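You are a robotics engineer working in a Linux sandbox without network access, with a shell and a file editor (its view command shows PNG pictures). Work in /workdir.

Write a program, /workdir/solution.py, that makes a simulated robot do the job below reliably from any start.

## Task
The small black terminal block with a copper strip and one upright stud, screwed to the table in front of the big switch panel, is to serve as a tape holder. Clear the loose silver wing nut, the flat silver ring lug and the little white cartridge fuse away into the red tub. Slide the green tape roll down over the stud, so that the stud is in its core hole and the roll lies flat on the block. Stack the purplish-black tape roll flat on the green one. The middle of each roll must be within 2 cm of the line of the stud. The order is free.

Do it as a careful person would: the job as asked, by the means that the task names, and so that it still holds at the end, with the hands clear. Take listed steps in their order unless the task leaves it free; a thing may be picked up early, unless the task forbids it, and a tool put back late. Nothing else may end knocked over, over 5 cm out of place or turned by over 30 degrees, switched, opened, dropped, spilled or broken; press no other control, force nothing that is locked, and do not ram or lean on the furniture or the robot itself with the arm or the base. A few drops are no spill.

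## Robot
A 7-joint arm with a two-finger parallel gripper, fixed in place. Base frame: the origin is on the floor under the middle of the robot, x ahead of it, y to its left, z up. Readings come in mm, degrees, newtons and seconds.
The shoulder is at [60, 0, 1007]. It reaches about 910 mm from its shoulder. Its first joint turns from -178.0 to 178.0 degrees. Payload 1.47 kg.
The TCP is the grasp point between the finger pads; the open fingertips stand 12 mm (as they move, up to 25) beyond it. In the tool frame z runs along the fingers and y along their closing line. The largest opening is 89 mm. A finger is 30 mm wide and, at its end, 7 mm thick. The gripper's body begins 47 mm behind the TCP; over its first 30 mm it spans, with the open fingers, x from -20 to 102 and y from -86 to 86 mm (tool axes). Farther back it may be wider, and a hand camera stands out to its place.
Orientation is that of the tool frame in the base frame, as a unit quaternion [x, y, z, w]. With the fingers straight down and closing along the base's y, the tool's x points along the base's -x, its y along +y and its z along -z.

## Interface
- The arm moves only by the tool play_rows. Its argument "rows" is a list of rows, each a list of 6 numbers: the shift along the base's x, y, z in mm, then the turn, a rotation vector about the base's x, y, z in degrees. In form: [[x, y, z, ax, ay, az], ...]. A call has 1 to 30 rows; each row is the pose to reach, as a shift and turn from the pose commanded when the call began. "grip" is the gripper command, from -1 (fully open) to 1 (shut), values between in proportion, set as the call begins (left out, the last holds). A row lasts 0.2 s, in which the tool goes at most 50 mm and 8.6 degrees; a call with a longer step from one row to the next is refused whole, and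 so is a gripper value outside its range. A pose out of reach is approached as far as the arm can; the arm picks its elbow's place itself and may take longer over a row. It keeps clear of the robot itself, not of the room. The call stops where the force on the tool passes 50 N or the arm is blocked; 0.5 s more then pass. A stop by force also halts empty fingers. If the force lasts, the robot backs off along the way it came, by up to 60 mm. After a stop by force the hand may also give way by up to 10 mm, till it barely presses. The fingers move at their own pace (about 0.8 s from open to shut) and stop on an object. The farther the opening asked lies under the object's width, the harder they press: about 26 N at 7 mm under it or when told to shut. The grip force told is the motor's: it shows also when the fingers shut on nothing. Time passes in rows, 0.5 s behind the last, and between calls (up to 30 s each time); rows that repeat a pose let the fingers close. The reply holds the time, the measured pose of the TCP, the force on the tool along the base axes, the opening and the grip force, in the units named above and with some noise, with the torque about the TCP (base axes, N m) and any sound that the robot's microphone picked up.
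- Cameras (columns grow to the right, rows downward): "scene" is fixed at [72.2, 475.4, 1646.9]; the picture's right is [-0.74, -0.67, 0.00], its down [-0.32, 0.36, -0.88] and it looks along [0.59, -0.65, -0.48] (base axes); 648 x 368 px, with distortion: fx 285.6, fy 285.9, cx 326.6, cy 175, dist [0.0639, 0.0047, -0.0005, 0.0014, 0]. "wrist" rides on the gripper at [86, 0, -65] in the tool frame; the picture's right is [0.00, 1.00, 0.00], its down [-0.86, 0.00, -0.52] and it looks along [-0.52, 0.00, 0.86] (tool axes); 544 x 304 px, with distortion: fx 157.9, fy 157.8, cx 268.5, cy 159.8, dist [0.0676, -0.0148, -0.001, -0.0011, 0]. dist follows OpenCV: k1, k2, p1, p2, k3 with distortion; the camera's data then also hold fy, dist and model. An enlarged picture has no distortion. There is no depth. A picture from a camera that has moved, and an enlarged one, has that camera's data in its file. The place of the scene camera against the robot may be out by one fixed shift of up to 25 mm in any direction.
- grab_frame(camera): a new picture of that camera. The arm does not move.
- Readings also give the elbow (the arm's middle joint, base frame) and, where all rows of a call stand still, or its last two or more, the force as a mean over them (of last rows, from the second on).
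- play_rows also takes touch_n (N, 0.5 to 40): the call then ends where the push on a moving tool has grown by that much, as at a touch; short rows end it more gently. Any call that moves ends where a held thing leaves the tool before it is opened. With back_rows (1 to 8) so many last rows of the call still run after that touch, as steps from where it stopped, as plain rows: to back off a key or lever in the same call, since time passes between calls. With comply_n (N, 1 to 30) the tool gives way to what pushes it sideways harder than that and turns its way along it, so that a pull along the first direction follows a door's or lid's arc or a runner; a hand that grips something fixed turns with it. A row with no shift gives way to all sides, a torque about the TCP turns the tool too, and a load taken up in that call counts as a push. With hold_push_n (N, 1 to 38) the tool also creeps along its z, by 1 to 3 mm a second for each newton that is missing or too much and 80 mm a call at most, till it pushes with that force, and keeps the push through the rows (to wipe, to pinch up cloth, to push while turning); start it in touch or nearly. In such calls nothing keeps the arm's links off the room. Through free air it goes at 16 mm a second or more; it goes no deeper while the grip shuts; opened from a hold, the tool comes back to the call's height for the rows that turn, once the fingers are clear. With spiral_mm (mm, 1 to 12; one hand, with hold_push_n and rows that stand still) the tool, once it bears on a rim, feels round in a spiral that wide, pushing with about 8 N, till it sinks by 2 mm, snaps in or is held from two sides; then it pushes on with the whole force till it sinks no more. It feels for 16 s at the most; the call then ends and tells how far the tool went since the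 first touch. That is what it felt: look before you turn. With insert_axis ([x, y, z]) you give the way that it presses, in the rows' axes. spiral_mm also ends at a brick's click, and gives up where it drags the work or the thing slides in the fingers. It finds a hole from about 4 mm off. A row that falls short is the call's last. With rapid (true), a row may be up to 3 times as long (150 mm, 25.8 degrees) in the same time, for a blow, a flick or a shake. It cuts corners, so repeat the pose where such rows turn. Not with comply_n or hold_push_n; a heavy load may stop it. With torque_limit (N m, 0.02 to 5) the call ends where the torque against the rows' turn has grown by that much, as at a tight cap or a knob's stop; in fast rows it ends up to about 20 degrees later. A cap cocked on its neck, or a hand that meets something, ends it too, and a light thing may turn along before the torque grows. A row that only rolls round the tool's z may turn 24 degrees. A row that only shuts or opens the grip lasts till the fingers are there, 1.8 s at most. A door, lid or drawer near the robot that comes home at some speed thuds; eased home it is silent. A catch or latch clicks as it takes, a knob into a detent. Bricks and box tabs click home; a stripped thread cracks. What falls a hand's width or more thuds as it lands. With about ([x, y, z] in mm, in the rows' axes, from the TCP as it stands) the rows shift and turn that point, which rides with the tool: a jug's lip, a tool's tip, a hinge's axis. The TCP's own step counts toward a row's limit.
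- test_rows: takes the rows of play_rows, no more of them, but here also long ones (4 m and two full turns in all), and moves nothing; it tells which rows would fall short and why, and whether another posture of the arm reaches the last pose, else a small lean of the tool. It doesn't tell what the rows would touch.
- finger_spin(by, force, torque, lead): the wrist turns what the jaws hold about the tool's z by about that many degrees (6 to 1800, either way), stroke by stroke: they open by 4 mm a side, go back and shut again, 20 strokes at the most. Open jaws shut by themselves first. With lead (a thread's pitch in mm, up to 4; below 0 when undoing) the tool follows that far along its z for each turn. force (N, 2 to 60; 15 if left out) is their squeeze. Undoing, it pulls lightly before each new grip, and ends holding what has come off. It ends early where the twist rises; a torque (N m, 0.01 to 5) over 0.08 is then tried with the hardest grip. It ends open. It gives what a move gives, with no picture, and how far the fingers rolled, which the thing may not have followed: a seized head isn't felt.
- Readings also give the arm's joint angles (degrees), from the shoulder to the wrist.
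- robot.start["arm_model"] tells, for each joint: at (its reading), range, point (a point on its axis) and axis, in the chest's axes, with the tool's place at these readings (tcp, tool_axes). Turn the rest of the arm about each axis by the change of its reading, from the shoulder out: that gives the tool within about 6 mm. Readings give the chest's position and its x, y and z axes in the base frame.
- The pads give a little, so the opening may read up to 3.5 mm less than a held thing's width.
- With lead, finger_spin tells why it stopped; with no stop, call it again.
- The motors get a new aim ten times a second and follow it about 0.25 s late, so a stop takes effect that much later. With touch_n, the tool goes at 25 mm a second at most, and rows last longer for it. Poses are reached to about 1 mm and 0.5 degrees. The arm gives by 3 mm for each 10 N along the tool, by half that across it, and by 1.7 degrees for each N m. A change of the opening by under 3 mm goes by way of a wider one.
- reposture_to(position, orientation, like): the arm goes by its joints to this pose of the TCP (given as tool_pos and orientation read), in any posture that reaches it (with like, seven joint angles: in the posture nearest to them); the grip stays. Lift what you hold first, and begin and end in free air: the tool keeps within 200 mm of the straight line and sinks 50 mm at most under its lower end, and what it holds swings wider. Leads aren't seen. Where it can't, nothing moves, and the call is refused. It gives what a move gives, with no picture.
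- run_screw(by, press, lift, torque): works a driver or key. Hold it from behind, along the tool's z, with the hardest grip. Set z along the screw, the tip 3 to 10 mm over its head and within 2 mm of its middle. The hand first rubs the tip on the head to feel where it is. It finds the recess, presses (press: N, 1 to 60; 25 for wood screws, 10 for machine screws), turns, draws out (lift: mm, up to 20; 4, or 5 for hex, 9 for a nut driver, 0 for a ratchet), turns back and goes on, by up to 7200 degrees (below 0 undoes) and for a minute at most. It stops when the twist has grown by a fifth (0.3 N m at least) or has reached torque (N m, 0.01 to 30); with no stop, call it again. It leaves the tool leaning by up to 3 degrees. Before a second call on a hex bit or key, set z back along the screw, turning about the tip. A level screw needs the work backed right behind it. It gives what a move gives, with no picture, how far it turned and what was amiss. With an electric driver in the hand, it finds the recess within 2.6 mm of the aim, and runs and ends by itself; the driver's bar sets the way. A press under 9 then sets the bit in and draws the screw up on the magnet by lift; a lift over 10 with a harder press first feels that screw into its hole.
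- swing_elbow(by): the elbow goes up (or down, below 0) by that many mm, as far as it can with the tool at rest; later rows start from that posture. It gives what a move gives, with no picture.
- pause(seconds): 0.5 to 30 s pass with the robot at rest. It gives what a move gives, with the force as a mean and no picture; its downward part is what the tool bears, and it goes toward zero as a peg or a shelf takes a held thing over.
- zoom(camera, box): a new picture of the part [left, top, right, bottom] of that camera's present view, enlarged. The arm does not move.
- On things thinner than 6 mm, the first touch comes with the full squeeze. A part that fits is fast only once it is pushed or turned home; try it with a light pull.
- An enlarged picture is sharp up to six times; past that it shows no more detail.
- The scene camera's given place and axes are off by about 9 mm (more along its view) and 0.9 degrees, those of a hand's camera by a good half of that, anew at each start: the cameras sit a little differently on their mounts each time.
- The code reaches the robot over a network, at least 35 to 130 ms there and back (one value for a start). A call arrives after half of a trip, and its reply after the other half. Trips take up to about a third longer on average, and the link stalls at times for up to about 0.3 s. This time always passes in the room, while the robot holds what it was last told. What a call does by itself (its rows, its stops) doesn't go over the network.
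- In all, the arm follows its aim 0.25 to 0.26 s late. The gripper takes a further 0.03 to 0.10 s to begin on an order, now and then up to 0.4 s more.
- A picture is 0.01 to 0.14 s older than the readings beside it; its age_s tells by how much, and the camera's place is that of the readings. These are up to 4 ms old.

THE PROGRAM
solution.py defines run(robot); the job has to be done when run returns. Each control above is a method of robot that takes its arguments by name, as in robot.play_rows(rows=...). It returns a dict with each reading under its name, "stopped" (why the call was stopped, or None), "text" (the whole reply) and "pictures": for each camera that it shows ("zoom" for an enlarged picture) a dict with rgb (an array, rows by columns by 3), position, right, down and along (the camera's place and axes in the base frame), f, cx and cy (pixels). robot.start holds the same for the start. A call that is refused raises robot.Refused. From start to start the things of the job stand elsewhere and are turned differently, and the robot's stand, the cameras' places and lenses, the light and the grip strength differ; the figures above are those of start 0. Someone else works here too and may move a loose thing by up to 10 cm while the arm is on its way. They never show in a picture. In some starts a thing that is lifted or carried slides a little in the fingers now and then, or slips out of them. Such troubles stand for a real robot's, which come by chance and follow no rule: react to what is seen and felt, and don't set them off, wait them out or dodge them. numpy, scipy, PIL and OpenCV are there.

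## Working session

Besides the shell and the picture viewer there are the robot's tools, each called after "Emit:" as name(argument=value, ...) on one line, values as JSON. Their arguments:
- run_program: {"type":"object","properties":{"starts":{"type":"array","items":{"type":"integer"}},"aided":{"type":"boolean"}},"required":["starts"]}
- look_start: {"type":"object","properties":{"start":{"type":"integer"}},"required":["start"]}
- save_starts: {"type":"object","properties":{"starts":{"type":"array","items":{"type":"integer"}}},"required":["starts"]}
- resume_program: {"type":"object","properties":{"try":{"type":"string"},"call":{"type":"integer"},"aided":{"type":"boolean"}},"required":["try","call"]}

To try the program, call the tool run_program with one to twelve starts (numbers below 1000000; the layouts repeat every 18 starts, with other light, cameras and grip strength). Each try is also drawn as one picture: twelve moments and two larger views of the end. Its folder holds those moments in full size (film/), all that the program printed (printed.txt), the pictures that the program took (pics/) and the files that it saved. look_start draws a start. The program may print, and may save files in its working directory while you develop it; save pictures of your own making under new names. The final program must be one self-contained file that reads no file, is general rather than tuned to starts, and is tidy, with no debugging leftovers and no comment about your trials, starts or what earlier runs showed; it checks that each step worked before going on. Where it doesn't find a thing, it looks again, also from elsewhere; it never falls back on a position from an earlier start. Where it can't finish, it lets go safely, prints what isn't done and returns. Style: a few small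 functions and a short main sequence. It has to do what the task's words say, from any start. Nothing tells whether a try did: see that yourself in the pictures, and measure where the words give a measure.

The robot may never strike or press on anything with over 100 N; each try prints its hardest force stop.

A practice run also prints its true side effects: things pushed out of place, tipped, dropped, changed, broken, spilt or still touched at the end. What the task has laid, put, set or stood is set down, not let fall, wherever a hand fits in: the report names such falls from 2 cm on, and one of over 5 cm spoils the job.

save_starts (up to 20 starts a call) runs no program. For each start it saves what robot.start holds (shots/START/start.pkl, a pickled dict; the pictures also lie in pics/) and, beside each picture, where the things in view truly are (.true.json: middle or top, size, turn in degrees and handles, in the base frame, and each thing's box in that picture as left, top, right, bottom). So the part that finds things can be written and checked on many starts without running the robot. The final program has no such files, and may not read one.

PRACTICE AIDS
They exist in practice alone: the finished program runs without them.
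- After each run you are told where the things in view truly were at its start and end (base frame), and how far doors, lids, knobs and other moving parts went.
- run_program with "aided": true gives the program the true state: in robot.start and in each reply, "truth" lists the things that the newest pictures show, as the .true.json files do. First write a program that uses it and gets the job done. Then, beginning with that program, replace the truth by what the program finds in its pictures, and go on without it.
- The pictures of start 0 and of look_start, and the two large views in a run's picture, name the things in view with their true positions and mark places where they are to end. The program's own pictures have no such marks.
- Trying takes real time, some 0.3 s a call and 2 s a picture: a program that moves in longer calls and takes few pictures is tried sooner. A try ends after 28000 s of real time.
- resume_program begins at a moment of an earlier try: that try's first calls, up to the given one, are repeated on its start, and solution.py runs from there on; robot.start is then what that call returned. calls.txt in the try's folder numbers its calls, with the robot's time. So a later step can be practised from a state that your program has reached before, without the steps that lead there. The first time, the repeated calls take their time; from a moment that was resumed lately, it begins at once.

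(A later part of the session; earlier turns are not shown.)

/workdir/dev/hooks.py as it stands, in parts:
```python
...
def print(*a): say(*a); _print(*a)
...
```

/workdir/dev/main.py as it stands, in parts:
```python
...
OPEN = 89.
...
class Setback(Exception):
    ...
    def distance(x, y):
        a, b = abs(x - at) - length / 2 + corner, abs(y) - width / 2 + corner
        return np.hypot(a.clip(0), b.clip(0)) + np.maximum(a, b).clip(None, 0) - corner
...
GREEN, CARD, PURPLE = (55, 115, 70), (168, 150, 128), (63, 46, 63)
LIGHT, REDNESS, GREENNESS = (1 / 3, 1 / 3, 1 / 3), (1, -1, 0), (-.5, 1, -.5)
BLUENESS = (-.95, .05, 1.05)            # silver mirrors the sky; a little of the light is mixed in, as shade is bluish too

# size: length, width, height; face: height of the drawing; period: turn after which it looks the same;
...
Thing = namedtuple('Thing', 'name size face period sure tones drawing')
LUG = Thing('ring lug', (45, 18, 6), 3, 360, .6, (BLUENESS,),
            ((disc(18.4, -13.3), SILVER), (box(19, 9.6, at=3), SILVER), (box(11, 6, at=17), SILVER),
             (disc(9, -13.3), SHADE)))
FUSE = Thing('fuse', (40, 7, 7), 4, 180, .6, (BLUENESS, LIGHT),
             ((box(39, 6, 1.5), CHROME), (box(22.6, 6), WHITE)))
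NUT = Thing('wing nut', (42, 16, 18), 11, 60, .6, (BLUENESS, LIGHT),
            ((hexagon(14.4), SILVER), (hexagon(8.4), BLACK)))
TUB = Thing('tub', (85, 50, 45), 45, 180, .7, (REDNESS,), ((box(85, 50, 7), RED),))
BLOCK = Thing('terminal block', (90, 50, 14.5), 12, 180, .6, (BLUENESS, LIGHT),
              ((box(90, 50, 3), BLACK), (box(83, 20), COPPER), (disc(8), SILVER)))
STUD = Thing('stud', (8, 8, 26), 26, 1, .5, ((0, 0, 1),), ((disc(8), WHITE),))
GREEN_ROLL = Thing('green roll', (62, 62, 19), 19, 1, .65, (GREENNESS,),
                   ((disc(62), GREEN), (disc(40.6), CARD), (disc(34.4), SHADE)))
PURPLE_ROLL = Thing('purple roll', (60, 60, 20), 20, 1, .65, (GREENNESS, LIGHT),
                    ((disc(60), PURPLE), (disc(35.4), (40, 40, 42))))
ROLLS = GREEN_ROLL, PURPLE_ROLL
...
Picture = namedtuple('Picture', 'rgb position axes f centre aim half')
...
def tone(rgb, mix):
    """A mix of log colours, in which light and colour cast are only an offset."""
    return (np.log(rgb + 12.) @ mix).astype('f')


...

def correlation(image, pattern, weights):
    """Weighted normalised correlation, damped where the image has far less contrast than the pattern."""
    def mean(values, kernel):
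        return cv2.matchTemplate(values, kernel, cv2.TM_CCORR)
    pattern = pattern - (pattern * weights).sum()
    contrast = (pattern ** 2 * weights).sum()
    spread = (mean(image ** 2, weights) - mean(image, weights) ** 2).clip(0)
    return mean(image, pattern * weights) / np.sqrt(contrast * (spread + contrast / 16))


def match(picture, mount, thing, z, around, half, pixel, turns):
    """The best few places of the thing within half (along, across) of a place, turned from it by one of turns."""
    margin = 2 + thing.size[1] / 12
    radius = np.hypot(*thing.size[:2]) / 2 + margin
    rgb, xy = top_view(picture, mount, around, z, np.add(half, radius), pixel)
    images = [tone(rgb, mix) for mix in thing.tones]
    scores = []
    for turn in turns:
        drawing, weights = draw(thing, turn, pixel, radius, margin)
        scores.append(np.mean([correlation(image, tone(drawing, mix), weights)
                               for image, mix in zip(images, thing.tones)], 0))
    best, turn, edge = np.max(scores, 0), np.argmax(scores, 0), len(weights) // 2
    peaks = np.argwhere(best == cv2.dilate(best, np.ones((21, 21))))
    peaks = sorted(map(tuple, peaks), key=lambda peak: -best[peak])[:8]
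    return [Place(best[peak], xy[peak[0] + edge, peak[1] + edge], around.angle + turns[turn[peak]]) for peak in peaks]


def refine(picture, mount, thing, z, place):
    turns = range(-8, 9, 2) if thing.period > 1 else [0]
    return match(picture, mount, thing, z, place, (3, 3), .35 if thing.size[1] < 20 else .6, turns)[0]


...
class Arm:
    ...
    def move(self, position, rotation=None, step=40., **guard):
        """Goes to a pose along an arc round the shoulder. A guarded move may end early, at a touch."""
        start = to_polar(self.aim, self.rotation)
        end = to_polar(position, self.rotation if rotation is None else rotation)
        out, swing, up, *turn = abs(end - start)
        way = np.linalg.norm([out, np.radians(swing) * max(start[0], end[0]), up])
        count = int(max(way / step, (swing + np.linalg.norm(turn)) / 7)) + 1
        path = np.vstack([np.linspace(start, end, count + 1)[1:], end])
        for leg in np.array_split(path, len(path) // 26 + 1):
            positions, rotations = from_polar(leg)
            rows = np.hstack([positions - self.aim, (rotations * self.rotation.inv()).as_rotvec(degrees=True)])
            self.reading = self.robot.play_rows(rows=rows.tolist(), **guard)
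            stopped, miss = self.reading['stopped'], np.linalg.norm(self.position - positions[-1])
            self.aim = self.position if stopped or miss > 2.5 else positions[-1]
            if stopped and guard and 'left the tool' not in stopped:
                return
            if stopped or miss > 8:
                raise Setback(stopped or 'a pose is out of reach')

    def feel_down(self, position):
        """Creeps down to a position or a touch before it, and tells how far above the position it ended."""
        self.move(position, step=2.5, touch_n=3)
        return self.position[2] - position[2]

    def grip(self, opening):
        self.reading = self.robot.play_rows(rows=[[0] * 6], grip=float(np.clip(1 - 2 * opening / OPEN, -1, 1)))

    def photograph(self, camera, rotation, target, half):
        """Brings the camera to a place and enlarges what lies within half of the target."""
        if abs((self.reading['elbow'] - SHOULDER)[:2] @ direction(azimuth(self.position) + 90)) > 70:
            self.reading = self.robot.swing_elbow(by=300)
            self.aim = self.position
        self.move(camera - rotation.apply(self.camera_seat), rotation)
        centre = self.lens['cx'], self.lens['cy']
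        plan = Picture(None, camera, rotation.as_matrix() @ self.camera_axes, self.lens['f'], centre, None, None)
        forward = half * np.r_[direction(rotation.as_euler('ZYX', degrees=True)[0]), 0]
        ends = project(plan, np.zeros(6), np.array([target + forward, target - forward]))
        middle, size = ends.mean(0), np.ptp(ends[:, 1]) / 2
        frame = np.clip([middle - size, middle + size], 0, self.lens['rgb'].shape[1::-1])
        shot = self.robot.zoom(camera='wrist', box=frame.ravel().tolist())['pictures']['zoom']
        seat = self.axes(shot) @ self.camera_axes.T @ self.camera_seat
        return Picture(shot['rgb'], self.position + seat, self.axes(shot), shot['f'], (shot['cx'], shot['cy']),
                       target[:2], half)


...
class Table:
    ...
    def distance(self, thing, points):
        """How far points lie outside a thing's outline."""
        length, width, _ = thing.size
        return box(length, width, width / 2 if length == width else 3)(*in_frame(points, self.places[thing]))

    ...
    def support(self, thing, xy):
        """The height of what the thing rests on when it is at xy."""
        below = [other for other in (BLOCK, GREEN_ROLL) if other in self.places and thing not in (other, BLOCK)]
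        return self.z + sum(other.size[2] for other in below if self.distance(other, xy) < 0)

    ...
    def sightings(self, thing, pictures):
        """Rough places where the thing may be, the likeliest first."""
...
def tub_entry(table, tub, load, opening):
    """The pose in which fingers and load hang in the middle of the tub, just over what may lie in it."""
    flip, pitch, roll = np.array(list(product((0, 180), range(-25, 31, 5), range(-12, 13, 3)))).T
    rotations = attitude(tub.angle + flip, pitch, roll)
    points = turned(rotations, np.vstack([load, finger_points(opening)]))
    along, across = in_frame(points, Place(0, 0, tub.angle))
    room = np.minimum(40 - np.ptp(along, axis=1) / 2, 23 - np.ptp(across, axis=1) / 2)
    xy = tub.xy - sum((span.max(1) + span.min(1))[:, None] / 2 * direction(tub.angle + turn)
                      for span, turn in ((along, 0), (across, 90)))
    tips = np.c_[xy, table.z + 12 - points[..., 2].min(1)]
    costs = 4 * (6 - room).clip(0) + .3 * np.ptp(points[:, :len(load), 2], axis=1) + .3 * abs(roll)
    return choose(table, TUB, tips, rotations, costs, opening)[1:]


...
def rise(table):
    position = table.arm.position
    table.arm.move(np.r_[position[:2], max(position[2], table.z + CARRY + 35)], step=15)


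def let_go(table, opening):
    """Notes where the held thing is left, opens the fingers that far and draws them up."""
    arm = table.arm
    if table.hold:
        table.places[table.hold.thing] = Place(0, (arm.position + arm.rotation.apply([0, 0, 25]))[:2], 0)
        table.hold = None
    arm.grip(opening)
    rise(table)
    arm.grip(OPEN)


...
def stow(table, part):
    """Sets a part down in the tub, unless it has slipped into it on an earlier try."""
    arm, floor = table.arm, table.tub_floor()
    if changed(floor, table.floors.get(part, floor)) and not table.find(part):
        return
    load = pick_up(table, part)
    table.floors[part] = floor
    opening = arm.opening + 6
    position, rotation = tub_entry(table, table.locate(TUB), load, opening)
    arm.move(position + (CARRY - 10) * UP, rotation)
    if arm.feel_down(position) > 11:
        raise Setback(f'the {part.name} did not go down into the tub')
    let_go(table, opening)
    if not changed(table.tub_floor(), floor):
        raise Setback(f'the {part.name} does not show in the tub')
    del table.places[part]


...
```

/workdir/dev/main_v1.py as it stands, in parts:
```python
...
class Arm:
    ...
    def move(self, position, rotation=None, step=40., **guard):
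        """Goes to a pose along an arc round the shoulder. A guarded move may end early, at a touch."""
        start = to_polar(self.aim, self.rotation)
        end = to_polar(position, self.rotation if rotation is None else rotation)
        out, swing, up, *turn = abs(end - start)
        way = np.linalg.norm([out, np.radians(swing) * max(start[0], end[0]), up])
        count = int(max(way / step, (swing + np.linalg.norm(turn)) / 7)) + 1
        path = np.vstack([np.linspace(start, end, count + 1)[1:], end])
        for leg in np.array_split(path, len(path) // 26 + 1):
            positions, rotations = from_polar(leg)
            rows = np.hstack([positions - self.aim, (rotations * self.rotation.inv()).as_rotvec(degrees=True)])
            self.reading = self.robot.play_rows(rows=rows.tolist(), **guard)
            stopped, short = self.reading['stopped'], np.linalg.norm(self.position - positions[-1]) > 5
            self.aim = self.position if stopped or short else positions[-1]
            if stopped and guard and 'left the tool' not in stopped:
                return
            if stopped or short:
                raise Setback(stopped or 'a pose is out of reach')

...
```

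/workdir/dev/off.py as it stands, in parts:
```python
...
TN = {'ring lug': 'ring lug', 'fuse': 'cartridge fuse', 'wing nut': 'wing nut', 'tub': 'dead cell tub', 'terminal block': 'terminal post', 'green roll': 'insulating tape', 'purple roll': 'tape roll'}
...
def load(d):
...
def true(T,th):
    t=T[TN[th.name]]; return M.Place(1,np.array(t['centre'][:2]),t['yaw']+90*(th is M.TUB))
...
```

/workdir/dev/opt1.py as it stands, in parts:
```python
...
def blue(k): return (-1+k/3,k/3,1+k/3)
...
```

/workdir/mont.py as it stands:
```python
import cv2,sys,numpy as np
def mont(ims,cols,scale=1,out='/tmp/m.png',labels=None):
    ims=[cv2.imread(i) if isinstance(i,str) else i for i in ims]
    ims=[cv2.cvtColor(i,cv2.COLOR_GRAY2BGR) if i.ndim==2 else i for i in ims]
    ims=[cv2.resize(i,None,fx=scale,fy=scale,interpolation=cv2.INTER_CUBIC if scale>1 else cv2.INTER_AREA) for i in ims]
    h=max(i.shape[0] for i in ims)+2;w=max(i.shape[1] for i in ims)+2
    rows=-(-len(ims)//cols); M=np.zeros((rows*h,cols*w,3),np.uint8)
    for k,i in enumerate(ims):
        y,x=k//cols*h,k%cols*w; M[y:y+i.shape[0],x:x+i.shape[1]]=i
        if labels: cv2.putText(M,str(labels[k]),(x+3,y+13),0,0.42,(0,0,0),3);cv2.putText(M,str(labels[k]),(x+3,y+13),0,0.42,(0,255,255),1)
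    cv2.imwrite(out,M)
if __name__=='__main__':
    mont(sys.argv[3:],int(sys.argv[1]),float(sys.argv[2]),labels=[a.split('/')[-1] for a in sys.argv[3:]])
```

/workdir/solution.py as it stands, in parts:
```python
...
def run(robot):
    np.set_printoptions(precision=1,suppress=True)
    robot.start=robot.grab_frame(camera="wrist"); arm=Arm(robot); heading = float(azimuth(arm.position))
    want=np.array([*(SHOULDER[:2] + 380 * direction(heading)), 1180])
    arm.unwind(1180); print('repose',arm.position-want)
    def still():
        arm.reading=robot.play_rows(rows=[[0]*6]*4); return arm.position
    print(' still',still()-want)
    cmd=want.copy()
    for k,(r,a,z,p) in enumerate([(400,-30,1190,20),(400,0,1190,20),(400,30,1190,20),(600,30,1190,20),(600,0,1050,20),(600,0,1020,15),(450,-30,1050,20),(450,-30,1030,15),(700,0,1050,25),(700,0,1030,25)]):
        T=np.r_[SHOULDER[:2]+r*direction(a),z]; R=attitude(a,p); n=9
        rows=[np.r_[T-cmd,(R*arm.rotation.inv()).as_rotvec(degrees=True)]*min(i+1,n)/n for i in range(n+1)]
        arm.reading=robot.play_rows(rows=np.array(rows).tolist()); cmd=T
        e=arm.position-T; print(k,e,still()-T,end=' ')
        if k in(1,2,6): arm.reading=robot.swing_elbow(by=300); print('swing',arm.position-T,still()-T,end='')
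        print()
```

```bash
cd /workdir; sed -i 's/robot.start=robot.grab_frame(camera="wrist");/robot.start=dict(robot.start,pictures=robot.grab_frame(camera="wrist")["pictures"]);/' solution.py
```

```text
(no output)
```

Emit:
resume_program(try="012_start2", call=32)

```text
start 2: the program ran to its end; ended at 85 s after 29 calls; force stops 0; side effects: none; picture: runs/019_start2/film.png
truly, at the start (base frame, mm): wing nut middle [560.0, 461.0, 949.0], turned 111.0 degrees; dead cell tub middle [478.0, 68.0, 962.0], turned 80.0 degrees; ring lug middle [394.0, 185.0, 943.0], turned 119.0 degrees; cartridge fuse middle [392.0, 613.0, 943.0], turned -150.0 degrees; insulating tape middle [298.0, 422.0, 949.0], turned -43.0 degrees; terminal post middle [382.0, 523.0, 953.0], turned -45.0 degrees; tape roll middle [159.0, 354.0, 950.0], turned 84.0 degrees
truly, at the end (base frame, mm): wing nut middle [560.0, 461.0, 949.0], turned 111.0 degrees; dead cell tub middle [478.0, 68.0, 962.0], turned 80.0 degrees; ring lug middle [394.0, 185.0, 943.0], turned 119.0 degrees; cartridge fuse middle [392.0, 613.0, 943.0], turned -150.0 degrees; insulating tape middle [298.0, 422.0, 949.0], turned -43.0 degrees; terminal post middle [382.0, 523.0, 953.0], turned -45.0 degrees; tape roll middle [159.0, 354.0, 950.0], turned 84.0 degrees; battery cable stub middle [848.0, 29.0, 950.0], turned -37.0 degrees; battery cable stub middle [880.0, 75.0, 950.0], turned -49.0 degrees; test key middle [706.0, 169.0, 968.0], slid to -0.0 (shut 0.0, open 3.0); silicone work mat middle [955.0, 22.0, 941.0], turned -45.0 degrees; plus contact middle [766.0, 218.0, 969.0], slid to -0.0 (shut 0.0, open 0.0); cell tester middle [721.0, 212.0, 958.0], turned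 -45.0 degrees; voltage pen middle [935.0, 136.0, 952.0], turned -39.0 degrees; minus contact middle [726.0, 257.0, 969.0], slid to -0.0 (shut 0.0, open 4.0); pump driver board middle [1011.0, -92.0, 951.0], turned -41.0 degrees
truly, parts that move: test key slides from 0 (shut) to 3 (open) mm: -0 at the start, -0 to -0 on the way, -0 at the end; plus contact slides from 0 (shut) to 0 (open) mm: -0 at the start, -0 to -0 on the way, -0 at the end; minus contact slides from 0 (shut) to 4 (open) mm: -0 at the start, -0 to -0 on the way, -0 at the end
repose [-0.1 -0.3 -0.7]
 still [ 0.2  0.1 -0.3]
0 [ 1.2  1.  -0.4] [ 1.1  1.1 -0.1] 
1 [-0.3 -0.9 -0.4] [-0.5 -1.3 -0.5] swing [-0.5 -1.3 -0.5] [-0.5 -1.3 -0.5]
2 [-0.2 -0.5 -1.3] [-0.1 -0.8 -1.2] swing [-0.1 -0.8 -1.2] [-0.1 -0.8 -1.2]
3 [2.2 0.3 1.2] [2.1 0.2 1.6] 
4 [1.1 1.2 1.2] [1.1 1.2 1.4] 
5 [-0.4  0.2 -1.2] [-0.4  0.2 -1. ] 
6 [-2.8 -1.1  2.4] [-2.3 -0.6  2.5] swing [-2.1 -0.5  2.3] [-2.1 -0.6  2.5]
7 [ 0.1 -0.3  0.3] [ 0.1 -0.2  0.3] 
8 [-0.1  2.8 -0.6] [-0.2  2.1 -1.1] 
9 [1.  0.4 0. ] [ 1.   0.4 -0.1]
```

```bash
cd /workdir/dev; python3 - <<'E'
s=open('main.py').read()
def rep(a,b,n=1):
    global s
    assert s.count(a)==n,(a,s.count(a)); s=s.replace(a,b)
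rep("""            stopped, miss = self.reading['stopped'], np.linalg.norm(self.position - positions[-1])
            self.aim = self.position if stopped or miss > 2.5 else positions[-1]
""","""            stopped, short = self.reading['stopped'], np.linalg.norm(self.position - positions[-1]) > 3.5 + step / 8
            self.aim = self.position if stopped or short else positions[-1]
""")
rep("if stopped or miss > 8:","if stopped or short:")
rep("""            self.reading = self.robot.swing_elbow(by=300)
            self.aim = self.position
""","""            self.reading = self.robot.swing_elbow(by=300)
""")
rep("""LIGHT, REDNESS, GREENNESS = (1 / 3, 1 / 3, 1 / 3), (1, -1, 0), (-.5, 1, -.5)
BLUENESS = (-.95, .05, 1.05)            # silver mirrors the sky; a little of the light is mixed in, as shade is bluish too
""","""
# Mixes of red, green and blue. Silver looks blue, and so does shade, which a little brightness in the mix cancels.
BRIGHTNESS, BLUENESS, GREENNESS, REDNESS = (1 / 3, 1 / 3, 1 / 3), (-.95, .05, 1.05), (-1, 2, -1), (1, -1, 0)
HUE, LIGHT = (BLUENESS, GREENNESS), (BRIGHTNESS,)
""")
rep("3, 360, .6, (BLUENESS,),","3, 360, .65, (HUE,),")
rep("4, 180, .6, (BLUENESS, LIGHT),","4, 180, .58, (HUE, LIGHT),")
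rep("11, 60, .6, (BLUENESS, LIGHT),","11, 60, .7, (HUE, LIGHT),")
rep("45, 180, .7, (REDNESS,),","45, 180, .6, (HUE,),")
rep("12, 180, .6, (BLUENESS, LIGHT),","12, 180, .55, (HUE, LIGHT),")
rep("26, 1, .5, ((0, 0, 1),),","26, 1, .5, (((0, 0, 1),),),")
rep("19, 1, .65, (GREENNESS,),","19, 1, .6, (HUE,),")
rep("20, 1, .65, (GREENNESS, LIGHT),","20, 1, .6, (HUE,),")
rep('''def correlation(image, pattern, weights):
    """Weighted normalised correlation, damped where the image has far less contrast than the pattern."""
    def mean(values, kernel):
        return cv2.matchTemplate(values, kernel, cv2.TM_CCORR)
    pattern = pattern - (pattern * weights).sum()
    contrast = (pattern ** 2 * weights).sum()
    spread = (mean(image ** 2, weights) - mean(image, weights) ** 2).clip(0)
    return mean(image, pattern * weights) / np.sqrt(contrast * (spread + contrast / 16))
''','''def correlation(rgb, drawing, weights, mixes):
    """Weighted normalised correlation in some tones, damped where the picture has far less contrast."""
    def mean(values, kernel):
        return cv2.matchTemplate(values, kernel, cv2.TM_CCORR)
    shared = contrast = spread = 0
    for mix in mixes:
        image, pattern = tone(rgb, mix), tone(drawing, mix)
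        pattern -= (pattern * weights).sum()
        shared += mean(image, pattern * weights)
        contrast += (pattern ** 2 * weights).sum()
        spread += (mean(image ** 2, weights) - mean(image, weights) ** 2).clip(0)
    return shared / np.sqrt(contrast * (spread + contrast / 16))
''')
rep("""    images = [tone(rgb, mix) for mix in thing.tones]
""","")
rep("""        scores.append(np.mean([correlation(image, tone(drawing, mix), weights)
                               for image, mix in zip(images, thing.tones)], 0))
""","""        scores.append(np.mean([correlation(rgb, drawing, weights, mixes) for mixes in thing.tones], 0))
""")
rep("""    return (np.log(rgb + 12.) @ mix).astype('f')""","""    return np.log(rgb.astype('f') + 12) @ np.float32(mix)""")
rep("40 - np.ptp(along, axis=1) / 2, 23 - np.ptp","38 - np.ptp(along, axis=1) / 2, 21 - np.ptp")
rep("4 * (6 - room).clip(0)","4 * (4 - room).clip(0)")
rep("    opening = arm.opening + 6\n","    opening = max(arm.opening + 3.3, 11)\n")
rep("""    arm.grip(opening)
    rise(table)
    arm.grip(OPEN)
""","""    position = arm.position
    arm.grip(opening)
    rise(table)
    arm.grip(OPEN)
    if arm.opening < OPEN / 2 and opening > 0:      # the tub has come up on the fingers
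        arm.feel_down(position)
        let_go(table, opening - 4)
""")
open('main.py','w').write(s)
E
cat > ev6.py <<'E'
from off import *
R={}
for f in sorted(glob.glob('/workdir/runs/0*_start*/trace.txt')):
    d=f[:-10]
    if int(d.split('/')[-1][:3])<int(sys.argv[1]): continue
    try: t,P,T,L=load(d)
    except Exception: continue
    t.places={M.BLOCK:true(T,M.BLOCK)}
    for l in L:
        th={x.name:x for x in (M.GREEN_ROLL,M.PURPLE_ROLL,M.TUB,M.BLOCK)}.get(l.get('thing'))
        if not th or not l['place']: continue
        pic=M.Picture(**l['pic']); on=th in M.ROLLS and t.distance(M.BLOCK,pic.aim)<0
        if th in M.ROLLS and not on: continue
        t.places={M.BLOCK:true(T,M.BLOCK)}
        if on and th is M.PURPLE_ROLL: t.places[M.GREEN_ROLL]=t.places[M.BLOCK]
        s=t.sightings(th,[pic])[0]; s=M.refine(pic,t.mount,th,t.support(th,pic.aim)+th.face,s)
        tt={x['name']:x for x in l['truth']}.get(TN[th.name])
        R.setdefault(th.name,[]).append((s.score,np.linalg.norm(s.xy-tt['centre'][:2]) if tt else 0))
        if on:
            o=M.ROLLS[th is M.GREEN_ROLL]; s=t.sightings(o,[pic])[0]; R.setdefault('false '+o.name,[]).append((-s.score,0))
for k,v in R.items(): v=np.array(v); print(k,len(v),np.sort(v[:,0])[:5],np.sort(v[:,1])[::-1][:4])
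E
time python3 ev6.py 11
```

```text
terminal block 14 [0.75 0.76 0.76 0.76 0.77] [1.93 1.41 1.24 1.2 ]
tub 128 [0.75 0.77 0.78 0.83 0.83] [1.02 0.95 0.86 0.86]
green roll 26 [0.87 0.87 0.87 0.87 0.88] [1.11 0.9  0.9  0.87]
false purple roll 26 [-0.21 -0.21 -0.21 -0.2  -0.2 ] [0. 0. 0. 0.]
purple roll 14 [0.66 0.67 0.67 0.68 0.69] [0.75 0.67 0.64 0.57]
false green roll 14 [-0.13 -0.12 -0.12 -0.12 -0.12] [0. 0. 0. 0.]
real	0m12.377s
user	0m12.045s
sys	0m0.443s
```

```bash
cd /workdir/dev; sed -i "s/20, 1, .6, (HUE,),/20, 1, .52, (HUE,),/" main.py; cat main.py hooks.py > ../solution.py
```

```text
(no output)
```

Emit:
run_program(starts=[22,26,27,29,30,31,33], aided=true)

```text
start 22: the program ran to its end; ended at 271 s after 162 calls; force stops 0; side effects: none; picture: runs/020_start22/film.png
truly, at the start (base frame, mm): wing nut middle [395.0, 394.0, 949.0], turned 171.0 degrees; dead cell tub middle [555.0, 42.0, 962.0], turned 112.0 degrees; ring lug middle [524.0, 571.0, 943.0], turned 38.0 degrees; cartridge fuse middle [456.0, 542.0, 943.0], turned 15.0 degrees; insulating tape middle [318.0, 491.0, 949.0], turned -86.0 degrees; terminal post middle [382.0, 594.0, 953.0], turned -45.0 degrees; tape roll middle [187.0, 433.0, 950.0], turned 171.0 degrees
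truly, at the end (base frame, mm): wing nut middle [547.0, 42.0, 959.0], turned -171.0 degrees; dead cell tub middle [555.0, 42.0, 962.0], turned 112.0 degrees; ring lug middle [553.0, 41.0, 947.0], turned 24.0 degrees; cartridge fuse middle [557.0, 33.0, 949.0], turned 8.0 degrees; insulating tape middle [381.0, 594.0, 964.0], turned -84.0 degrees; terminal post middle [382.0, 594.0, 953.0], turned -45.0 degrees; tape roll middle [383.0, 594.0, 984.0], turned 160.0 degrees; test key middle [706.0, 239.0, 968.0], slid to -0.0 (shut 0.0, open 3.0); AA cell middle [592.0, 351.0, 951.0], turned -45.0 degrees; cell tester middle [721.0, 283.0, 958.0], turned -45.0 degrees; AA cell middle [608.0, 368.0, 951.0], turned -45.0 degrees; cell tray middle [608.0, 368.0, 951.0], turned -45.0 degrees; minus contact middle [726.0, 327.0, 969.0], slid to -0.0 (shut 0.0, open 4.0); battery cable stub middle [848.0, 99.0, 950.0], turned -37.0 degrees; AA cell middle [624.0, 384.0, 951.0], turned -45.0 degrees
truly, parts that move: test key slides from 0 (shut) to 3 (open) mm: -0 at the start, -0 to -0 on the way, -0 at the end; plus contact slides from 0 (shut) to 0 (open) mm: -0 at the start, -0 to -0 on the way, -0 at the end; minus contact slides from 0 (shut) to 4 (open) mm: -0 at the start, -0 to -0 on the way, -0 at the end; main switch turns from 0 (shut) to 90 (open) degrees: 0 at the start, 0 to 0 on the way, 0 at the end; nav lamp switch turns from -15 (shut) to 15 (open) degrees: -15 at the start, -15 to -15 on the way, -15 at the end; blower switch turns from -15 (shut) to 15 (open) degrees: -15 at the start, -15 to -15 on the way, -15 at the end
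Setback: the fingers did not get hold of the purple roll

start 26: the program ran to its end; ended at 245 s after 150 calls; force stops 0; side effects: none; picture: runs/020_start26/film.png
truly, at the start (base frame, mm): wing nut middle [462.0, -415.0, 949.0], turned -34.0 degrees; dead cell tub middle [438.0, -493.0, 962.0], turned -95.0 degrees; ring lug middle [423.0, -270.0, 943.0], turned 108.0 degrees; cartridge fuse middle [646.0, -36.0, 943.0], turned 162.0 degrees; insulating tape middle [571.0, -41.0, 949.0], turned -67.0 degrees; terminal post middle [740.0, 0.0, 953.0], turned -90.0 degrees; tape roll middle [470.0, -108.0, 950.0], turned 119.0 degrees
truly, at the end (base frame, mm): wing nut middle [511.0, -508.0, 952.0], turned -9.0 degrees; dead cell tub middle [518.0, -523.0, 962.0], turned -99.0 degrees; ring lug middle [522.0, -524.0, 947.0], turned 173.0 degrees; cartridge fuse middle [513.0, -539.0, 947.0], turned 171.0 degrees; insulating tape middle [740.0, -1.0, 964.0], turned -67.0 degrees; terminal post middle [740.0, 0.0, 953.0], turned -90.0 degrees; tape roll middle [739.0, 0.0, 984.0], turned 129.0 degrees; test key middle [718.0, -480.0, 968.0], slid to -0.0 (shut 0.0, open 3.0); cell tester middle [760.0, -460.0, 958.0], turned -90.0 degrees; AA cell middle [717.0, -320.0, 951.0], turned -90.0 degrees; plus contact middle [795.0, -488.0, 969.0], slid to -0.0 (shut 0.0, open 0.0); minus contact middle [795.0, -432.0, 969.0], slid to -0.0 (shut 0.0, open 4.0); AA cell middle [740.0, -320.0, 951.0], turned -90.0 degrees; cell tray middle [740.0, -320.0, 951.0], turned -90.0 degrees; battery cable stub middle [720.0, -680.0, 950.0], turned -82.0 degrees; AA cell middle [763.0, -320.0, 951.0], turned -90.0 degrees
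truly, parts that move: test key slides from 0 (shut) to 3 (open) mm: -0 at the start, -0 to -0 on the way, -0 at the end; blower switch turns from -15 (shut) to 15 (open) degrees: -15 at the start, -15 to -15 on the way, -15 at the end; nav lamp switch turns from -15 (shut) to 15 (open) degrees: -15 at the start, -15 to -15 on the way, -15 at the end; main switch turns from 0 (shut) to 90 (open) degrees: 0 at the start, 0 to 0 on the way, 0 at the end; top tool cabinet drawer slides from 0 (shut) to 375 (open) mm: 0 at the start, 0 to 0 on the way, 0 at the end; float switch turns from 0 (shut) to 35 (open) degrees: -0 at the start, -0 to -0 on the way, -0 at the end; minus contact slides from 0 (shut) to 4 (open) mm: -0 at the start, -0 to -0 on the way, -0 at the end; plus contact slides from 0 (shut) to 0 (open) mm: -0 at the start, -0 to -0 on the way, -0 at the end

start 27: the program ran to its end; ended at 252 s after 150 calls; force stops 0; side effects: none; picture: runs/020_start27/film.png
truly, at the start (base frame, mm): wing nut middle [511.0, -200.0, 949.0], turned -149.0 degrees; dead cell tub middle [535.0, -495.0, 962.0], turned -160.0 degrees; ring lug middle [437.0, -245.0, 943.0], turned 175.0 degrees; cartridge fuse middle [655.0, -89.0, 943.0], turned -154.0 degrees; insulating tape middle [607.0, 38.0, 949.0], turned -23.0 degrees; terminal post middle [740.0, 50.0, 953.0], turned -90.0 degrees; tape roll middle [531.0, -105.0, 950.0], turned 88.0 degrees
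truly, at the end (base frame, mm): wing nut middle [464.0, -532.0, 953.0], turned 111.0 degrees; dead cell tub middle [480.0, -538.0, 962.0], turned -159.0 degrees; ring lug middle [486.0, -543.0, 947.0], turned 100.0 degrees; cartridge fuse middle [476.0, -535.0, 948.0], turned 96.0 degrees; insulating tape middle [739.0, 50.0, 964.0], turned -18.0 degrees; terminal post middle [740.0, 50.0, 953.0], turned -90.0 degrees; tape roll middle [739.0, 50.0, 984.0], turned 102.0 degrees; test key middle [718.0, -430.0, 968.0], slid to -0.0 (shut 0.0, open 3.0); battery cable stub middle [720.0, -630.0, 950.0], turned -82.0 degrees; cell tester middle [760.0, -410.0, 958.0], turned -90.0 degrees; plus contact middle [795.0, -438.0, 969.0], slid to -0.0 (shut 0.0, open 0.0); AA cell middle [717.0, -270.0, 951.0], turned -90.0 degrees; minus contact middle [795.0, -382.0, 969.0], slid to -0.0 (shut 0.0, open 4.0); battery cable stub middle [775.0, -620.0, 950.0], turned -94.0 degrees; AA cell middle [740.0, -270.0, 951.0], turned -90.0 degrees; cell tray middle [740.0, -270.0, 951.0], turned -90.0 degrees
truly, parts that move: nav lamp switch turns from -15 (shut) to 15 (open) degrees: -15 at the start, -15 to -15 on the way, -15 at the end; main switch turns from 0 (shut) to 90 (open) degrees: 0 at the start, 0 to 0 on the way, 0 at the end; blower switch turns from -15 (shut) to 15 (open) degrees: -15 at the start, -15 to -15 on the way, -15 at the end; float switch turns from 0 (shut) to 35 (open) degrees: -0 at the start, -0 to -0 on the way, -0 at the end; test key slides from 0 (shut) to 3 (open) mm: -0 at the start, -0 to -0 on the way, -0 at the end; plus contact slides from 0 (shut) to 0 (open) mm: -0 at the start, -0 to -0 on the way, -0 at the end; minus contact slides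 from 0 (shut) to 4 (open) mm: -0 at the start, -0 to -0 on the way, -0 at the end

start 29: the program ran to its end; ended at 337 s after 207 calls; force stops 0; side effects: none; picture: runs/020_start29/film.png
truly, at the start (base frame, mm): wing nut middle [500.0, -352.0, 949.0], turned -78.0 degrees; dead cell tub middle [609.0, -379.0, 962.0], turned 13.0 degrees; ring lug middle [481.0, -184.0, 943.0], turned -3.0 degrees; cartridge fuse middle [713.0, -28.0, 943.0], turned -146.0 degrees; insulating tape middle [633.0, -16.0, 949.0], turned 149.0 degrees; terminal post middle [790.0, 0.0, 953.0], turned -90.0 degrees; tape roll middle [561.0, -208.0, 950.0], turned -9.0 degrees
truly, at the end (base frame, mm): wing nut middle [617.0, -383.0, 956.0], turned 136.0 degrees; dead cell tub middle [609.0, -379.0, 962.0], turned 14.0 degrees; ring lug middle [609.0, -379.0, 947.0], turned 104.0 degrees; cartridge fuse middle [590.0, -379.0, 947.0], turned 103.0 degrees; insulating tape middle [790.0, 1.0, 964.0], turned 149.0 degrees; terminal post middle [790.0, 0.0, 953.0], turned -90.0 degrees; tape roll middle [790.0, -1.0, 984.0], turned 10.0 degrees; AA cell middle [767.0, -320.0, 951.0], turned -90.0 degrees; test key middle [768.0, -480.0, 968.0], slid to -0.0 (shut 0.0, open 3.0); AA cell middle [790.0, -320.0, 951.0], turned -90.0 degrees; cell tray middle [790.0, -320.0, 951.0], turned -90.0 degrees; AA cell middle [813.0, -320.0, 951.0], turned -90.0 degrees; machine screw middle [774.0, -196.0, 948.0], turned -92.0 degrees; cell tester middle [810.0, -460.0, 958.0], turned -90.0 degrees; screw tray middle [790.0, -180.0, 951.0], turned -90.0 degrees; machine screw middle [772.0, -154.0, 948.0], turned -102.0 degrees
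truly, parts that move: main switch turns from 0 (shut) to 90 (open) degrees: 0 at the start, 0 to 0 on the way, 0 at the end; nav lamp switch turns from -15 (shut) to 15 (open) degrees: -15 at the start, -15 to -15 on the way, -15 at the end; blower switch turns from -15 (shut) to 15 (open) degrees: -15 at the start, -15 to -15 on the way, -15 at the end; test key slides from 0 (shut) to 3 (open) mm: -0 at the start, -0 to -0 on the way, -0 at the end
Setback: stopped in row 7: the held thing left the tool; the commanded pose is now the measured one
Setback: stopped in row 1: the held thing left the tool; the commanded pose is now the measured one

start 30: the program ran to its end; ended at 306 s after 167 calls; force stops 0; side effects: none; picture: runs/020_start30/film.png
truly, at the start (base frame, mm): wing nut middle [362.0, -99.0, 949.0], turned 26.0 degrees; dead cell tub middle [542.0, -504.0, 962.0], turned -30.0 degrees; ring lug middle [430.0, -58.0, 943.0], turned 143.0 degrees; cartridge fuse middle [764.0, -45.0, 943.0], turned -126.0 degrees; insulating tape middle [516.0, -47.0, 949.0], turned 168.0 degrees; terminal post middle [690.0, 0.0, 953.0], turned -90.0 degrees; tape roll middle [463.0, -164.0, 950.0], turned 80.0 degrees
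truly, at the end (base frame, mm): wing nut middle [539.0, -521.0, 956.0], turned 78.0 degrees; dead cell tub middle [541.0, -504.0, 962.0], turned -29.0 degrees; ring lug middle [538.0, -512.0, 947.0], turned 62.0 degrees; cartridge fuse middle [554.0, -517.0, 947.0], turned 60.0 degrees; insulating tape middle [690.0, -1.0, 964.0], turned 178.0 degrees; terminal post middle [690.0, 0.0, 953.0], turned -90.0 degrees; tape roll middle [689.0, 0.0, 984.0], turned 102.0 degrees; test key middle [668.0, -480.0, 968.0], slid to -0.0 (shut 0.0, open 3.0); cell tester middle [710.0, -460.0, 958.0], turned -90.0 degrees; AA cell middle [667.0, -320.0, 951.0], turned -90.0 degrees; plus contact middle [745.0, -488.0, 969.0], slid to -0.0 (shut 0.0, open 0.0); minus contact middle [745.0, -432.0, 969.0], slid to -0.0 (shut 0.0, open 4.0); AA cell middle [690.0, -320.0, 951.0], turned -90.0 degrees; cell tray middle [690.0, -320.0, 951.0], turned -90.0 degrees; AA cell middle [713.0, -320.0, 951.0], turned -90.0 degrees; battery cable stub middle [670.0, -680.0, 950.0], turned -82.0 degrees
truly, parts that move: test key slides from 0 (shut) to 3 (open) mm: -0 at the start, -0 to -0 on the way, -0 at the end; minus contact slides from 0 (shut) to 4 (open) mm: -0 at the start, -0 to -0 on the way, -0 at the end; main switch turns from 0 (shut) to 90 (open) degrees: 0 at the start, 0 to 0 on the way, 0 at the end; nav lamp switch turns from -15 (shut) to 15 (open) degrees: -15 at the start, -15 to -15 on the way, -15 at the end; blower switch turns from -15 (shut) to 15 (open) degrees: -15 at the start, -15 to -15 on the way, -15 at the end; top tool cabinet drawer slides from 0 (shut) to 375 (open) mm: 0 at the start, 0 to 0 on the way, 0 at the end; plus contact slides from 0 (shut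) to 0 (open) mm: -0 at the start, -0 to -0 on the way, -0 at the end
Setback: the fingers did not get hold of the wing nut

start 31: the program ran to its end; ended at 241 s after 145 calls; force stops 0; side effects: none; picture: runs/020_start31/film.png
truly, at the start (base frame, mm): wing nut middle [492.0, -454.0, 949.0], turned -165.0 degrees; dead cell tub middle [570.0, -257.0, 962.0], turned -169.0 degrees; ring lug middle [377.0, -267.0, 943.0], turned -7.0 degrees; cartridge fuse middle [749.0, 13.0, 943.0], turned 159.0 degrees; insulating tape middle [520.0, -30.0, 949.0], turned -90.0 degrees; terminal post middle [690.0, 0.0, 953.0], turned -90.0 degrees; tape roll middle [574.0, -141.0, 950.0], turned -7.0 degrees; AA cell middle [667.0, -320.0, 951.0], turned -90.0 degrees; AA cell middle [690.0, -320.0, 951.0], turned -90.0 degrees; cell tray middle [690.0, -320.0, 951.0], turned -90.0 degrees; screw tray middle [690.0, -180.0, 951.0], turned -90.0 degrees; AA cell middle [713.0, -320.0, 951.0], turned -90.0 degrees; machine screw middle [705.0, -154.0, 948.0], turned -82.0 degrees
truly, at the end (base frame, mm): wing nut middle [571.0, -248.0, 959.0], turned 86.0 degrees; dead cell tub middle [571.0, -257.0, 962.0], turned -168.0 degrees; ring lug middle [570.0, -247.0, 947.0], turned -77.0 degrees; cartridge fuse middle [563.0, -258.0, 949.0], turned 98.0 degrees; insulating tape middle [690.0, -1.0, 964.0], turned -90.0 degrees; terminal post middle [690.0, 0.0, 953.0], turned -90.0 degrees; tape roll middle [690.0, 0.0, 984.0], turned 13.0 degrees; machine screw middle [674.0, -196.0, 948.0], turned -92.0 degrees; AA cell middle [667.0, -320.0, 951.0], turned -90.0 degrees; machine screw middle [672.0, -154.0, 948.0], turned -102.0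 degrees; screw tray middle [690.0, -180.0, 951.0], turned -90.0 degrees; AA cell middle [690.0, -320.0, 951.0], turned -90.0 degrees; machine screw middle [707.0, -196.0, 948.0], turned -72.0 degrees; cell tray middle [690.0, -320.0, 951.0], turned -90.0 degrees; machine screw middle [705.0, -154.0, 948.0], turned -82.0 degrees; AA cell middle [713.0, -320.0, 951.0], turned -90.0 degrees
truly, parts that move: top tool cabinet drawer slides from 0 (shut) to 375 (open) mm: 0 at the start, 0 to 0 on the way, 0 at the end; main switch turns from 0 (shut) to 90 (open) degrees: 0 at the start, 0 to 0 on the way, 0 at the end; nav lamp switch turns from -15 (shut) to 15 (open) degrees: -15 at the start, -15 to -15 on the way, -15 at the end; blower switch turns from -15 (shut) to 15 (open) degrees: -15 at the start, -15 to -15 on the way, -15 at the end; blower fan turns from 0 (shut) to 360 (open) degrees: 0 at the start, 0 to 0 on the way, 0 at the end; test key slides from 0 (shut) to 3 (open) mm: -0 at the start, -0 to -0 on the way, -0 at the end; minus contact slides from 0 (shut) to 4 (open) mm: -0 at the start, -0 to -0 on the way, -0 at the end

start 33: the program ran to its end; ended at 251 s after 146 calls; force stops 0; side effects: none; picture: runs/020_start33/film.png
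truly, at the start (base frame, mm): wing nut middle [400.0, -408.0, 949.0], turned 171.0 degrees; dead cell tub middle [435.0, -523.0, 962.0], turned -117.0 degrees; ring lug middle [421.0, -6.0, 943.0], turned 14.0 degrees; cartridge fuse middle [712.0, -81.0, 943.0], turned -111.0 degrees; insulating tape middle [542.0, -11.0, 949.0], turned -35.0 degrees; terminal post middle [690.0, 0.0, 953.0], turned -90.0 degrees; tape roll middle [521.0, -340.0, 950.0], turned 41.0 degrees
truly, at the end (base frame, mm): wing nut middle [436.0, -509.0, 954.0], turned 153.0 degrees; dead cell tub middle [435.0, -523.0, 962.0], turned -117.0 degrees; ring lug middle [428.0, -519.0, 947.0], turned -28.0 degrees; cartridge fuse middle [423.0, -535.0, 947.0], turned 149.0 degrees; insulating tape middle [690.0, -1.0, 964.0], turned -35.0 degrees; terminal post middle [690.0, 0.0, 953.0], turned -90.0 degrees; tape roll middle [690.0, 0.0, 984.0], turned 81.0 degrees; test key middle [668.0, -480.0, 968.0], slid to -0.0 (shut 0.0, open 3.0); AA cell middle [667.0, -320.0, 951.0], turned -90.0 degrees; cell tester middle [710.0, -460.0, 958.0], turned -90.0 degrees; AA cell middle [690.0, -320.0, 951.0], turned -90.0 degrees; plus contact middle [745.0, -488.0, 969.0], slid to -0.0 (shut 0.0, open 0.0); cell tray middle [690.0, -320.0, 951.0], turned -90.0 degrees; minus contact middle [745.0, -432.0, 969.0], slid to -0.0 (shut 0.0, open 4.0); battery cable stub middle [670.0, -680.0, 950.0], turned -82.0 degrees; AA cell middle [713.0, -320.0, 951.0], turned -90.0 degrees
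truly, parts that move: test key slides from 0 (shut) to 3 (open) mm: -0 at the start, -0 to -0 on the way, -0 at the end; blower switch turns from -15 (shut) to 15 (open) degrees: -15 at the start, -15 to -15 on the way, -15 at the end; minus contact slides from 0 (shut) to 4 (open) mm: -0 at the start, -0 to -0 on the way, -0 at the end; main switch turns from 0 (shut) to 90 (open) degrees: 0 at the start, 0 to 0 on the way, 0 at the end; nav lamp switch turns from -15 (shut) to 15 (open) degrees: -15 at the start, -15 to -15 on the way, -15 at the end; top tool cabinet drawer slides from 0 (shut) to 375 (open) mm: 0 at the start, 0 to 0 on the way, 0 at the end; plus contact slides from 0 (shut) to 0 (open) mm: -0 at the start, -0 to -0 on the way, -0 at the end
```

```bash
cd /workdir; python3 dev/summ.py runs/020_start* | grep -v "calib\|move err"; grep -B5 -A7 "Setback" runs/020_start29/trace.txt | cut -c1-170; grep -B4 -A7 "Setback" runs/020_start30/trace.txt | cut -c1-170;  grep -B4 -A5 "Setback" runs/020_start22/trace.txt | cut -c1-170
```

```text
== 020_start22
     tray ring lug 0.39 fuse 0.77 wing nut 0.40 green roll 0.14 purple roll 0.21
     tray ring lug 0.40 fuse 0.45 wing nut 0.45 green roll 0.23 purple roll 0.27
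   Setback: the fingers did not get hold of the purple roll
   sight bloc .75/.44 tub .85/.32 gree .90/.25 purp .86/.34 lug .76/.44 fuse .79/.52 nut .70/.49
   close termin 0.67/1.8 tub 0.87/0.9 ring l 0.87/0.8 fuse 0.81/0.6 wing n 0.88/0.4 green  0.89/0.8 purple 0.71/0.4
   changed 0 2308 0 1511 0 1149 | ring(-14,20,0) tub(17,20,0) fuse(-38,15,0) tub(17,15,0) wing(-55,-15,0) tub(17,-15,0) gree(-2,10,0) purp(-4,10,0) purp(3,10,0)
== 020_start26
     tray ring lug 0.38 fuse 0.49 wing nut 0.41 green roll 0.14 purple roll 0.19
     tray ring lug 0.39 fuse 0.43 wing nut 0.35 green roll 0.22 purple roll 0.27
   sight bloc .83/.42 tub .80/.33 gree .89/.28 purp .84/.38 lug .87/.46 fuse .79/.47 nut .69/.49
   close termin 0.81/4.6 tub 0.78/1.3 ring l 0.90/0.6 fuse 0.80/0.3 wing n 0.90/0.3 green  0.89/0.5 purple 0.70/0.8
   changed 0 2320 0 689 0 5819 | ring(-34,15,0) tub(40,15,0) fuse(-15,15,0) tub(40,15,0) wing(8,15,0) tub(39,20,0) gree(5,10,0) purp(5,10,0)
== 020_start27
     tray ring lug 0.33 fuse 0.47 wing nut 0.41 green roll 0.15 purple roll 0.21
     tray ring lug 0.43 fuse 0.45 wing nut 0.35 green roll 0.20 purple roll 0.22
   sight bloc .76/.43 tub .74/.34 gree .83/.25 purp .82/.36 lug .83/.45 fuse .69/.49 nut .72/.57
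   close termin 0.78/6.4 tub 0.71/0.8 ring l 0.91/0.4 fuse 0.69/0.6 wing n 0.88/0.4 green  0.88/0.6 purple 0.71/0.6
   changed 0 2444 0 884 0 5729 | ring(29,15,0) tub(-16,15,0) fuse(33,15,0) tub(-16,15,0) wing(51,-15,0) tub(-16,15,0) gree(-4,10,0) purp(3,10,0)
== 020_start29
     tray ring lug 0.32 fuse 0.48 wing nut 0.41 green roll 0.13 purple roll 0.21
     tray ring lug 0.39 fuse 0.44 wing nut 0.35 green roll 0.25 purple roll 0.28
   !! call 65 stopped in row 7: the held thing left the tool; the commanded pose is now the me [502.0, -187.2, 1029.2]
   Setback: stopped in row 7: the held thing left the tool; the commanded pose is now the measured one
   !! call 81 stopped in row 1: the held thing left the tool; the commanded pose is now the me [505.2, -189.4, 1029.0]
   Setback: stopped in row 1: the held thing left the tool; the commanded pose is now the measured one
   sight bloc .80/.47 tub .82/.31 gree .86/.26 purp .80/.34 lug .80/.43 fuse .58/.50 nut .66/.44
   close termin 0.72/2.0 tub 0.88/0.9 ring l 0.81/1.0 fuse 0.68/0.1 wing n 0.88/0.6 green  0.88/0.6 purple 0.67/1.0
   changed 0 0 0 2284 0 880 0 2366 | ring(19,15,0) ring(44,15,0) ring(41,-15,0) tub(138,-15,0) fuse(35,15,0) tub(-41,15,0) wing(-35,-15,0) tub(137,-15,0) gree(2,20,0) purp(3,20,0)
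== 020_start30
     tray ring lug 0.36 fuse 0.47 wing nut 0.42 green roll 0.13 purple roll 0.21
     tray ring lug 0.42 fuse 0.45 wing nut 0.36 green roll 0.21 purple roll 0.25
   Setback: the fingers did not get hold of the wing nut
   [114 p32] inspect wing nut [361.6 -99.2] -> None
   sight bloc .78/.48 tub .83/.30 gree .90/.26 purp .86/.35 lug .75/.45 fuse .56/.49 nut .65/.45
   close termin 0.75/2.5 tub 0.85/0.7 ring l 0.86/0.5 fuse 0.65/0.9 wing n 0.86/0.4 green  0.87/0.4 purple 0.69/0.3
   changed 0 2393 0 1285 0 0 539 | ring(-28,15,0) tub(-75,30,3) fuse(59,30,0) tub(-74,30,6) wing(40,-15,0) wing(-28,-15,0) tub(104,-20,-6) gree(-4,10,0) purp(2,10,0)
== 020_start31
     tray ring lug 0.36 fuse 0.46 wing nut 0.41 green roll 0.13 purple roll 0.21
     tray ring lug 0.39 fuse 0.44 wing nut 0.36 green roll 0.27 purple roll 0.29
   sight bloc .76/.45 tub .79/.36 gree .91/.29 purp .80/.36 lug .78/.46 fuse .72/.46 nut .68/.55
   close termin 0.71/4.6 tub 0.89/0.7 ring l 0.90/0.2 fuse 0.75/0.3 wing n 0.89/0.4 green  0.88/0.7 purple 0.72/0.7
   changed 0 2264 0 660 0 1075 | ring(30,15,0) tub(-50,15,0) fuse(-22,15,0) tub(-51,15,0) wing(60,15,0) tub(-51,15,0) gree(4,10,0) purp(-5,10,0)
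== 020_start33
     tray ring lug 0.33 fuse 0.48 wing nut 0.41 green roll 0.13 purple roll 0.22
     tray ring lug 0.39 fuse 0.44 wing nut 0.35 green roll 0.23 purple roll 0.28
   sight bloc .77/.44 tub .80/.37 gree .93/.28 purp .80/.34 lug .78/.49 fuse .67/.49 nut .67/.43
   close termin 0.79/0.8 tub 0.90/0.7 ring l 0.87/0.2 fuse 0.71/0.5 wing n 0.88/0.1 green  0.88/0.9 purple 0.71/0.4
   changed 0 2218 0 845 0 6469 | ring(13,15,0) tub(25,15,0) fuse(76,15,0) tub(25,15,0) wing(39,-15,0) tub(25,5,0) gree(1,10,0) purp(-4,10,0)
  [59 p22] inspect ring lug [ 482.7 -184.5] -> ('0.86', '[ 481.5 -184.4]', -4) err [ 0.5 -0.4] -1 z943.0 tilt0
  choose ring lug [ 510.5 -186.2  943.6] hpr [ -3.6  15.  180. ] az -23 cost 3.0 crowd 0.0
  [63] feel 5.5 [ 0.3 -0.   5.5] w 17.5
  shut 5.9 26.7 [ 504.3 -185.8  968.2]
   !! call 65 stopped in row 7: the held thing left the tool; the commanded pose is now the me [502.0, -187.2, 1029.2]
Setback: stopped in row 7: the held thing left the tool; the commanded pose is now the measured one
  [70 p23] inspect tub [ 608.4 -378.9] -> ('0.89', '[ 609.2 -379.3]', 103) err [ 0.2 -0.3] 0 z962.0 tilt0
  changed 0
  [74 p25] inspect ring lug [ 508.4 -187.6] -> ('0.82', '[ 484. -195.]', 21) err [ 0. -1.] -1 z942.0 tilt174
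  choose ring lug [ 511.  -184.5  943.6] hpr [ 21.3  15.  180. ] az -23 cost 3.0 crowd 0.0
  [78] feel 5.7 [0.1 0.9 5.7] w 18.0
  shut 6.0 27.0 [ 505.1 -186.   968.4]
   !! call 81 stopped in row 1: the held thing left the tool; the commanded pose is now the me [505.2, -189.4, 1029.0]
Setback: stopped in row 1: the held thing left the tool; the commanded pose is now the measured one
  sight 14 tub 0.89 [ 610.6 -378.7] err [1.6 0.3] 0 z962.0 tilt0 next 0.31 [ 710.6 -314.6]
  [118 p40] inspect tub [ 610.6 -378.7] -> ('0.89', '[ 608.7 -379.1]', 103) err [-0.3 -0.1] 0 z962.0 tilt0
  changed 0
  [120 p41] inspect ring lug [ 511.2 -187.3] -> ('0.81', '[ 510.6 -196.5]', 17) err [ 0.6 -0.5] 1 z943.0 tilt0
  choose ring lug [ 503.  -198.9  943.6] hpr [ 17.5 -15.  180. ] az -24 cost 15.0 crowd 0.0
  [124] feel 5.6 [-0.3  0.3  5.6] w 17.7
  shut 9.9 28.3 [ 508.9 -196.7  968.4]
  [101 p30] inspect wing nut [362.2 -98.9] -> ('0.86', '[361.6 -99.2]', 26) err [-0.4 -0.2] -0 z949.0 tilt0
  choose wing nut [384.1 -88.3 943.7] hpr [ 25.9 -15.  180. ] az -15 cost 3.0 crowd 0.0
  [105] feel 5.4 [-0.4  0.7  5.4] w 14.3
  shut 0.2 21.0 [389.5 -84.8 968.3]
Setback: the fingers did not get hold of the wing nut
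  [112 p31] inspect tub [ 542.3 -504.1] -> ('0.90', '[ 542.3 -504.1]', 60) err [ 0.3 -0.1] -0 z962.0 tilt0
  changed 0
  [114 p32] inspect wing nut [361.6 -99.2] -> None 
  sight 1 wing nut 0.66 [454.8 -83.8] err [-0.2  1.2] 52 z949.0 tilt0 next 0.34 [522.4 109.7]
  [118 p34] inspect wing nut [454.8 -83.8] -> ('0.86', '[455.2 -84.8]', 138) err [0.2 0.2] -2 z949.0 tilt0
  choose wing nut [ 473.8 -101.6  943.7] hpr [ -42.  -15. -180.] az -14 cost 3.0 crowd 0.0
  [122] feel 5.2 [ 1.3 -0.4  5.2] w 13.6
  [130 p36] inspect purple roll [187.7 432.8] -> ('0.91', '[187.1 433. ]', 74) err [0.1 0. ] -0 z950.0 tilt0
  choose purple roll [187.1 433.  945.4] hpr [ 70.  10. 180.] az 74 cost 2.0 crowd 0.0
  [134] feel -0.3 [ 0.3 -0.4 -0.3] w 81.3
  shut 0.1 21.7 [186.2 429.6 966.4]
Setback: the fingers did not get hold of the purple roll
  [142 p37] inspect green roll [381.8 593.6] -> ('0.89', '[381.2 593.9]', 62) err [ 0.2 -0.1] -0 z964.0 tilt0
  [147 p39] inspect purple roll [187.1 433. ] -> ('0.91', '[217.  366.3]', 67) err [0.  0.3] -0 z950.0 tilt0
  choose purple roll [217.  366.3 945.4] hpr [ 70.  10. 180.] az 67 cost 2.0 crowd 0.0
  [151] feel -0.1 [ 0.2 -1.2 -0.1] w 81.4
  shut 59.2 28.0 [216.1 361.7 966.3]
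```

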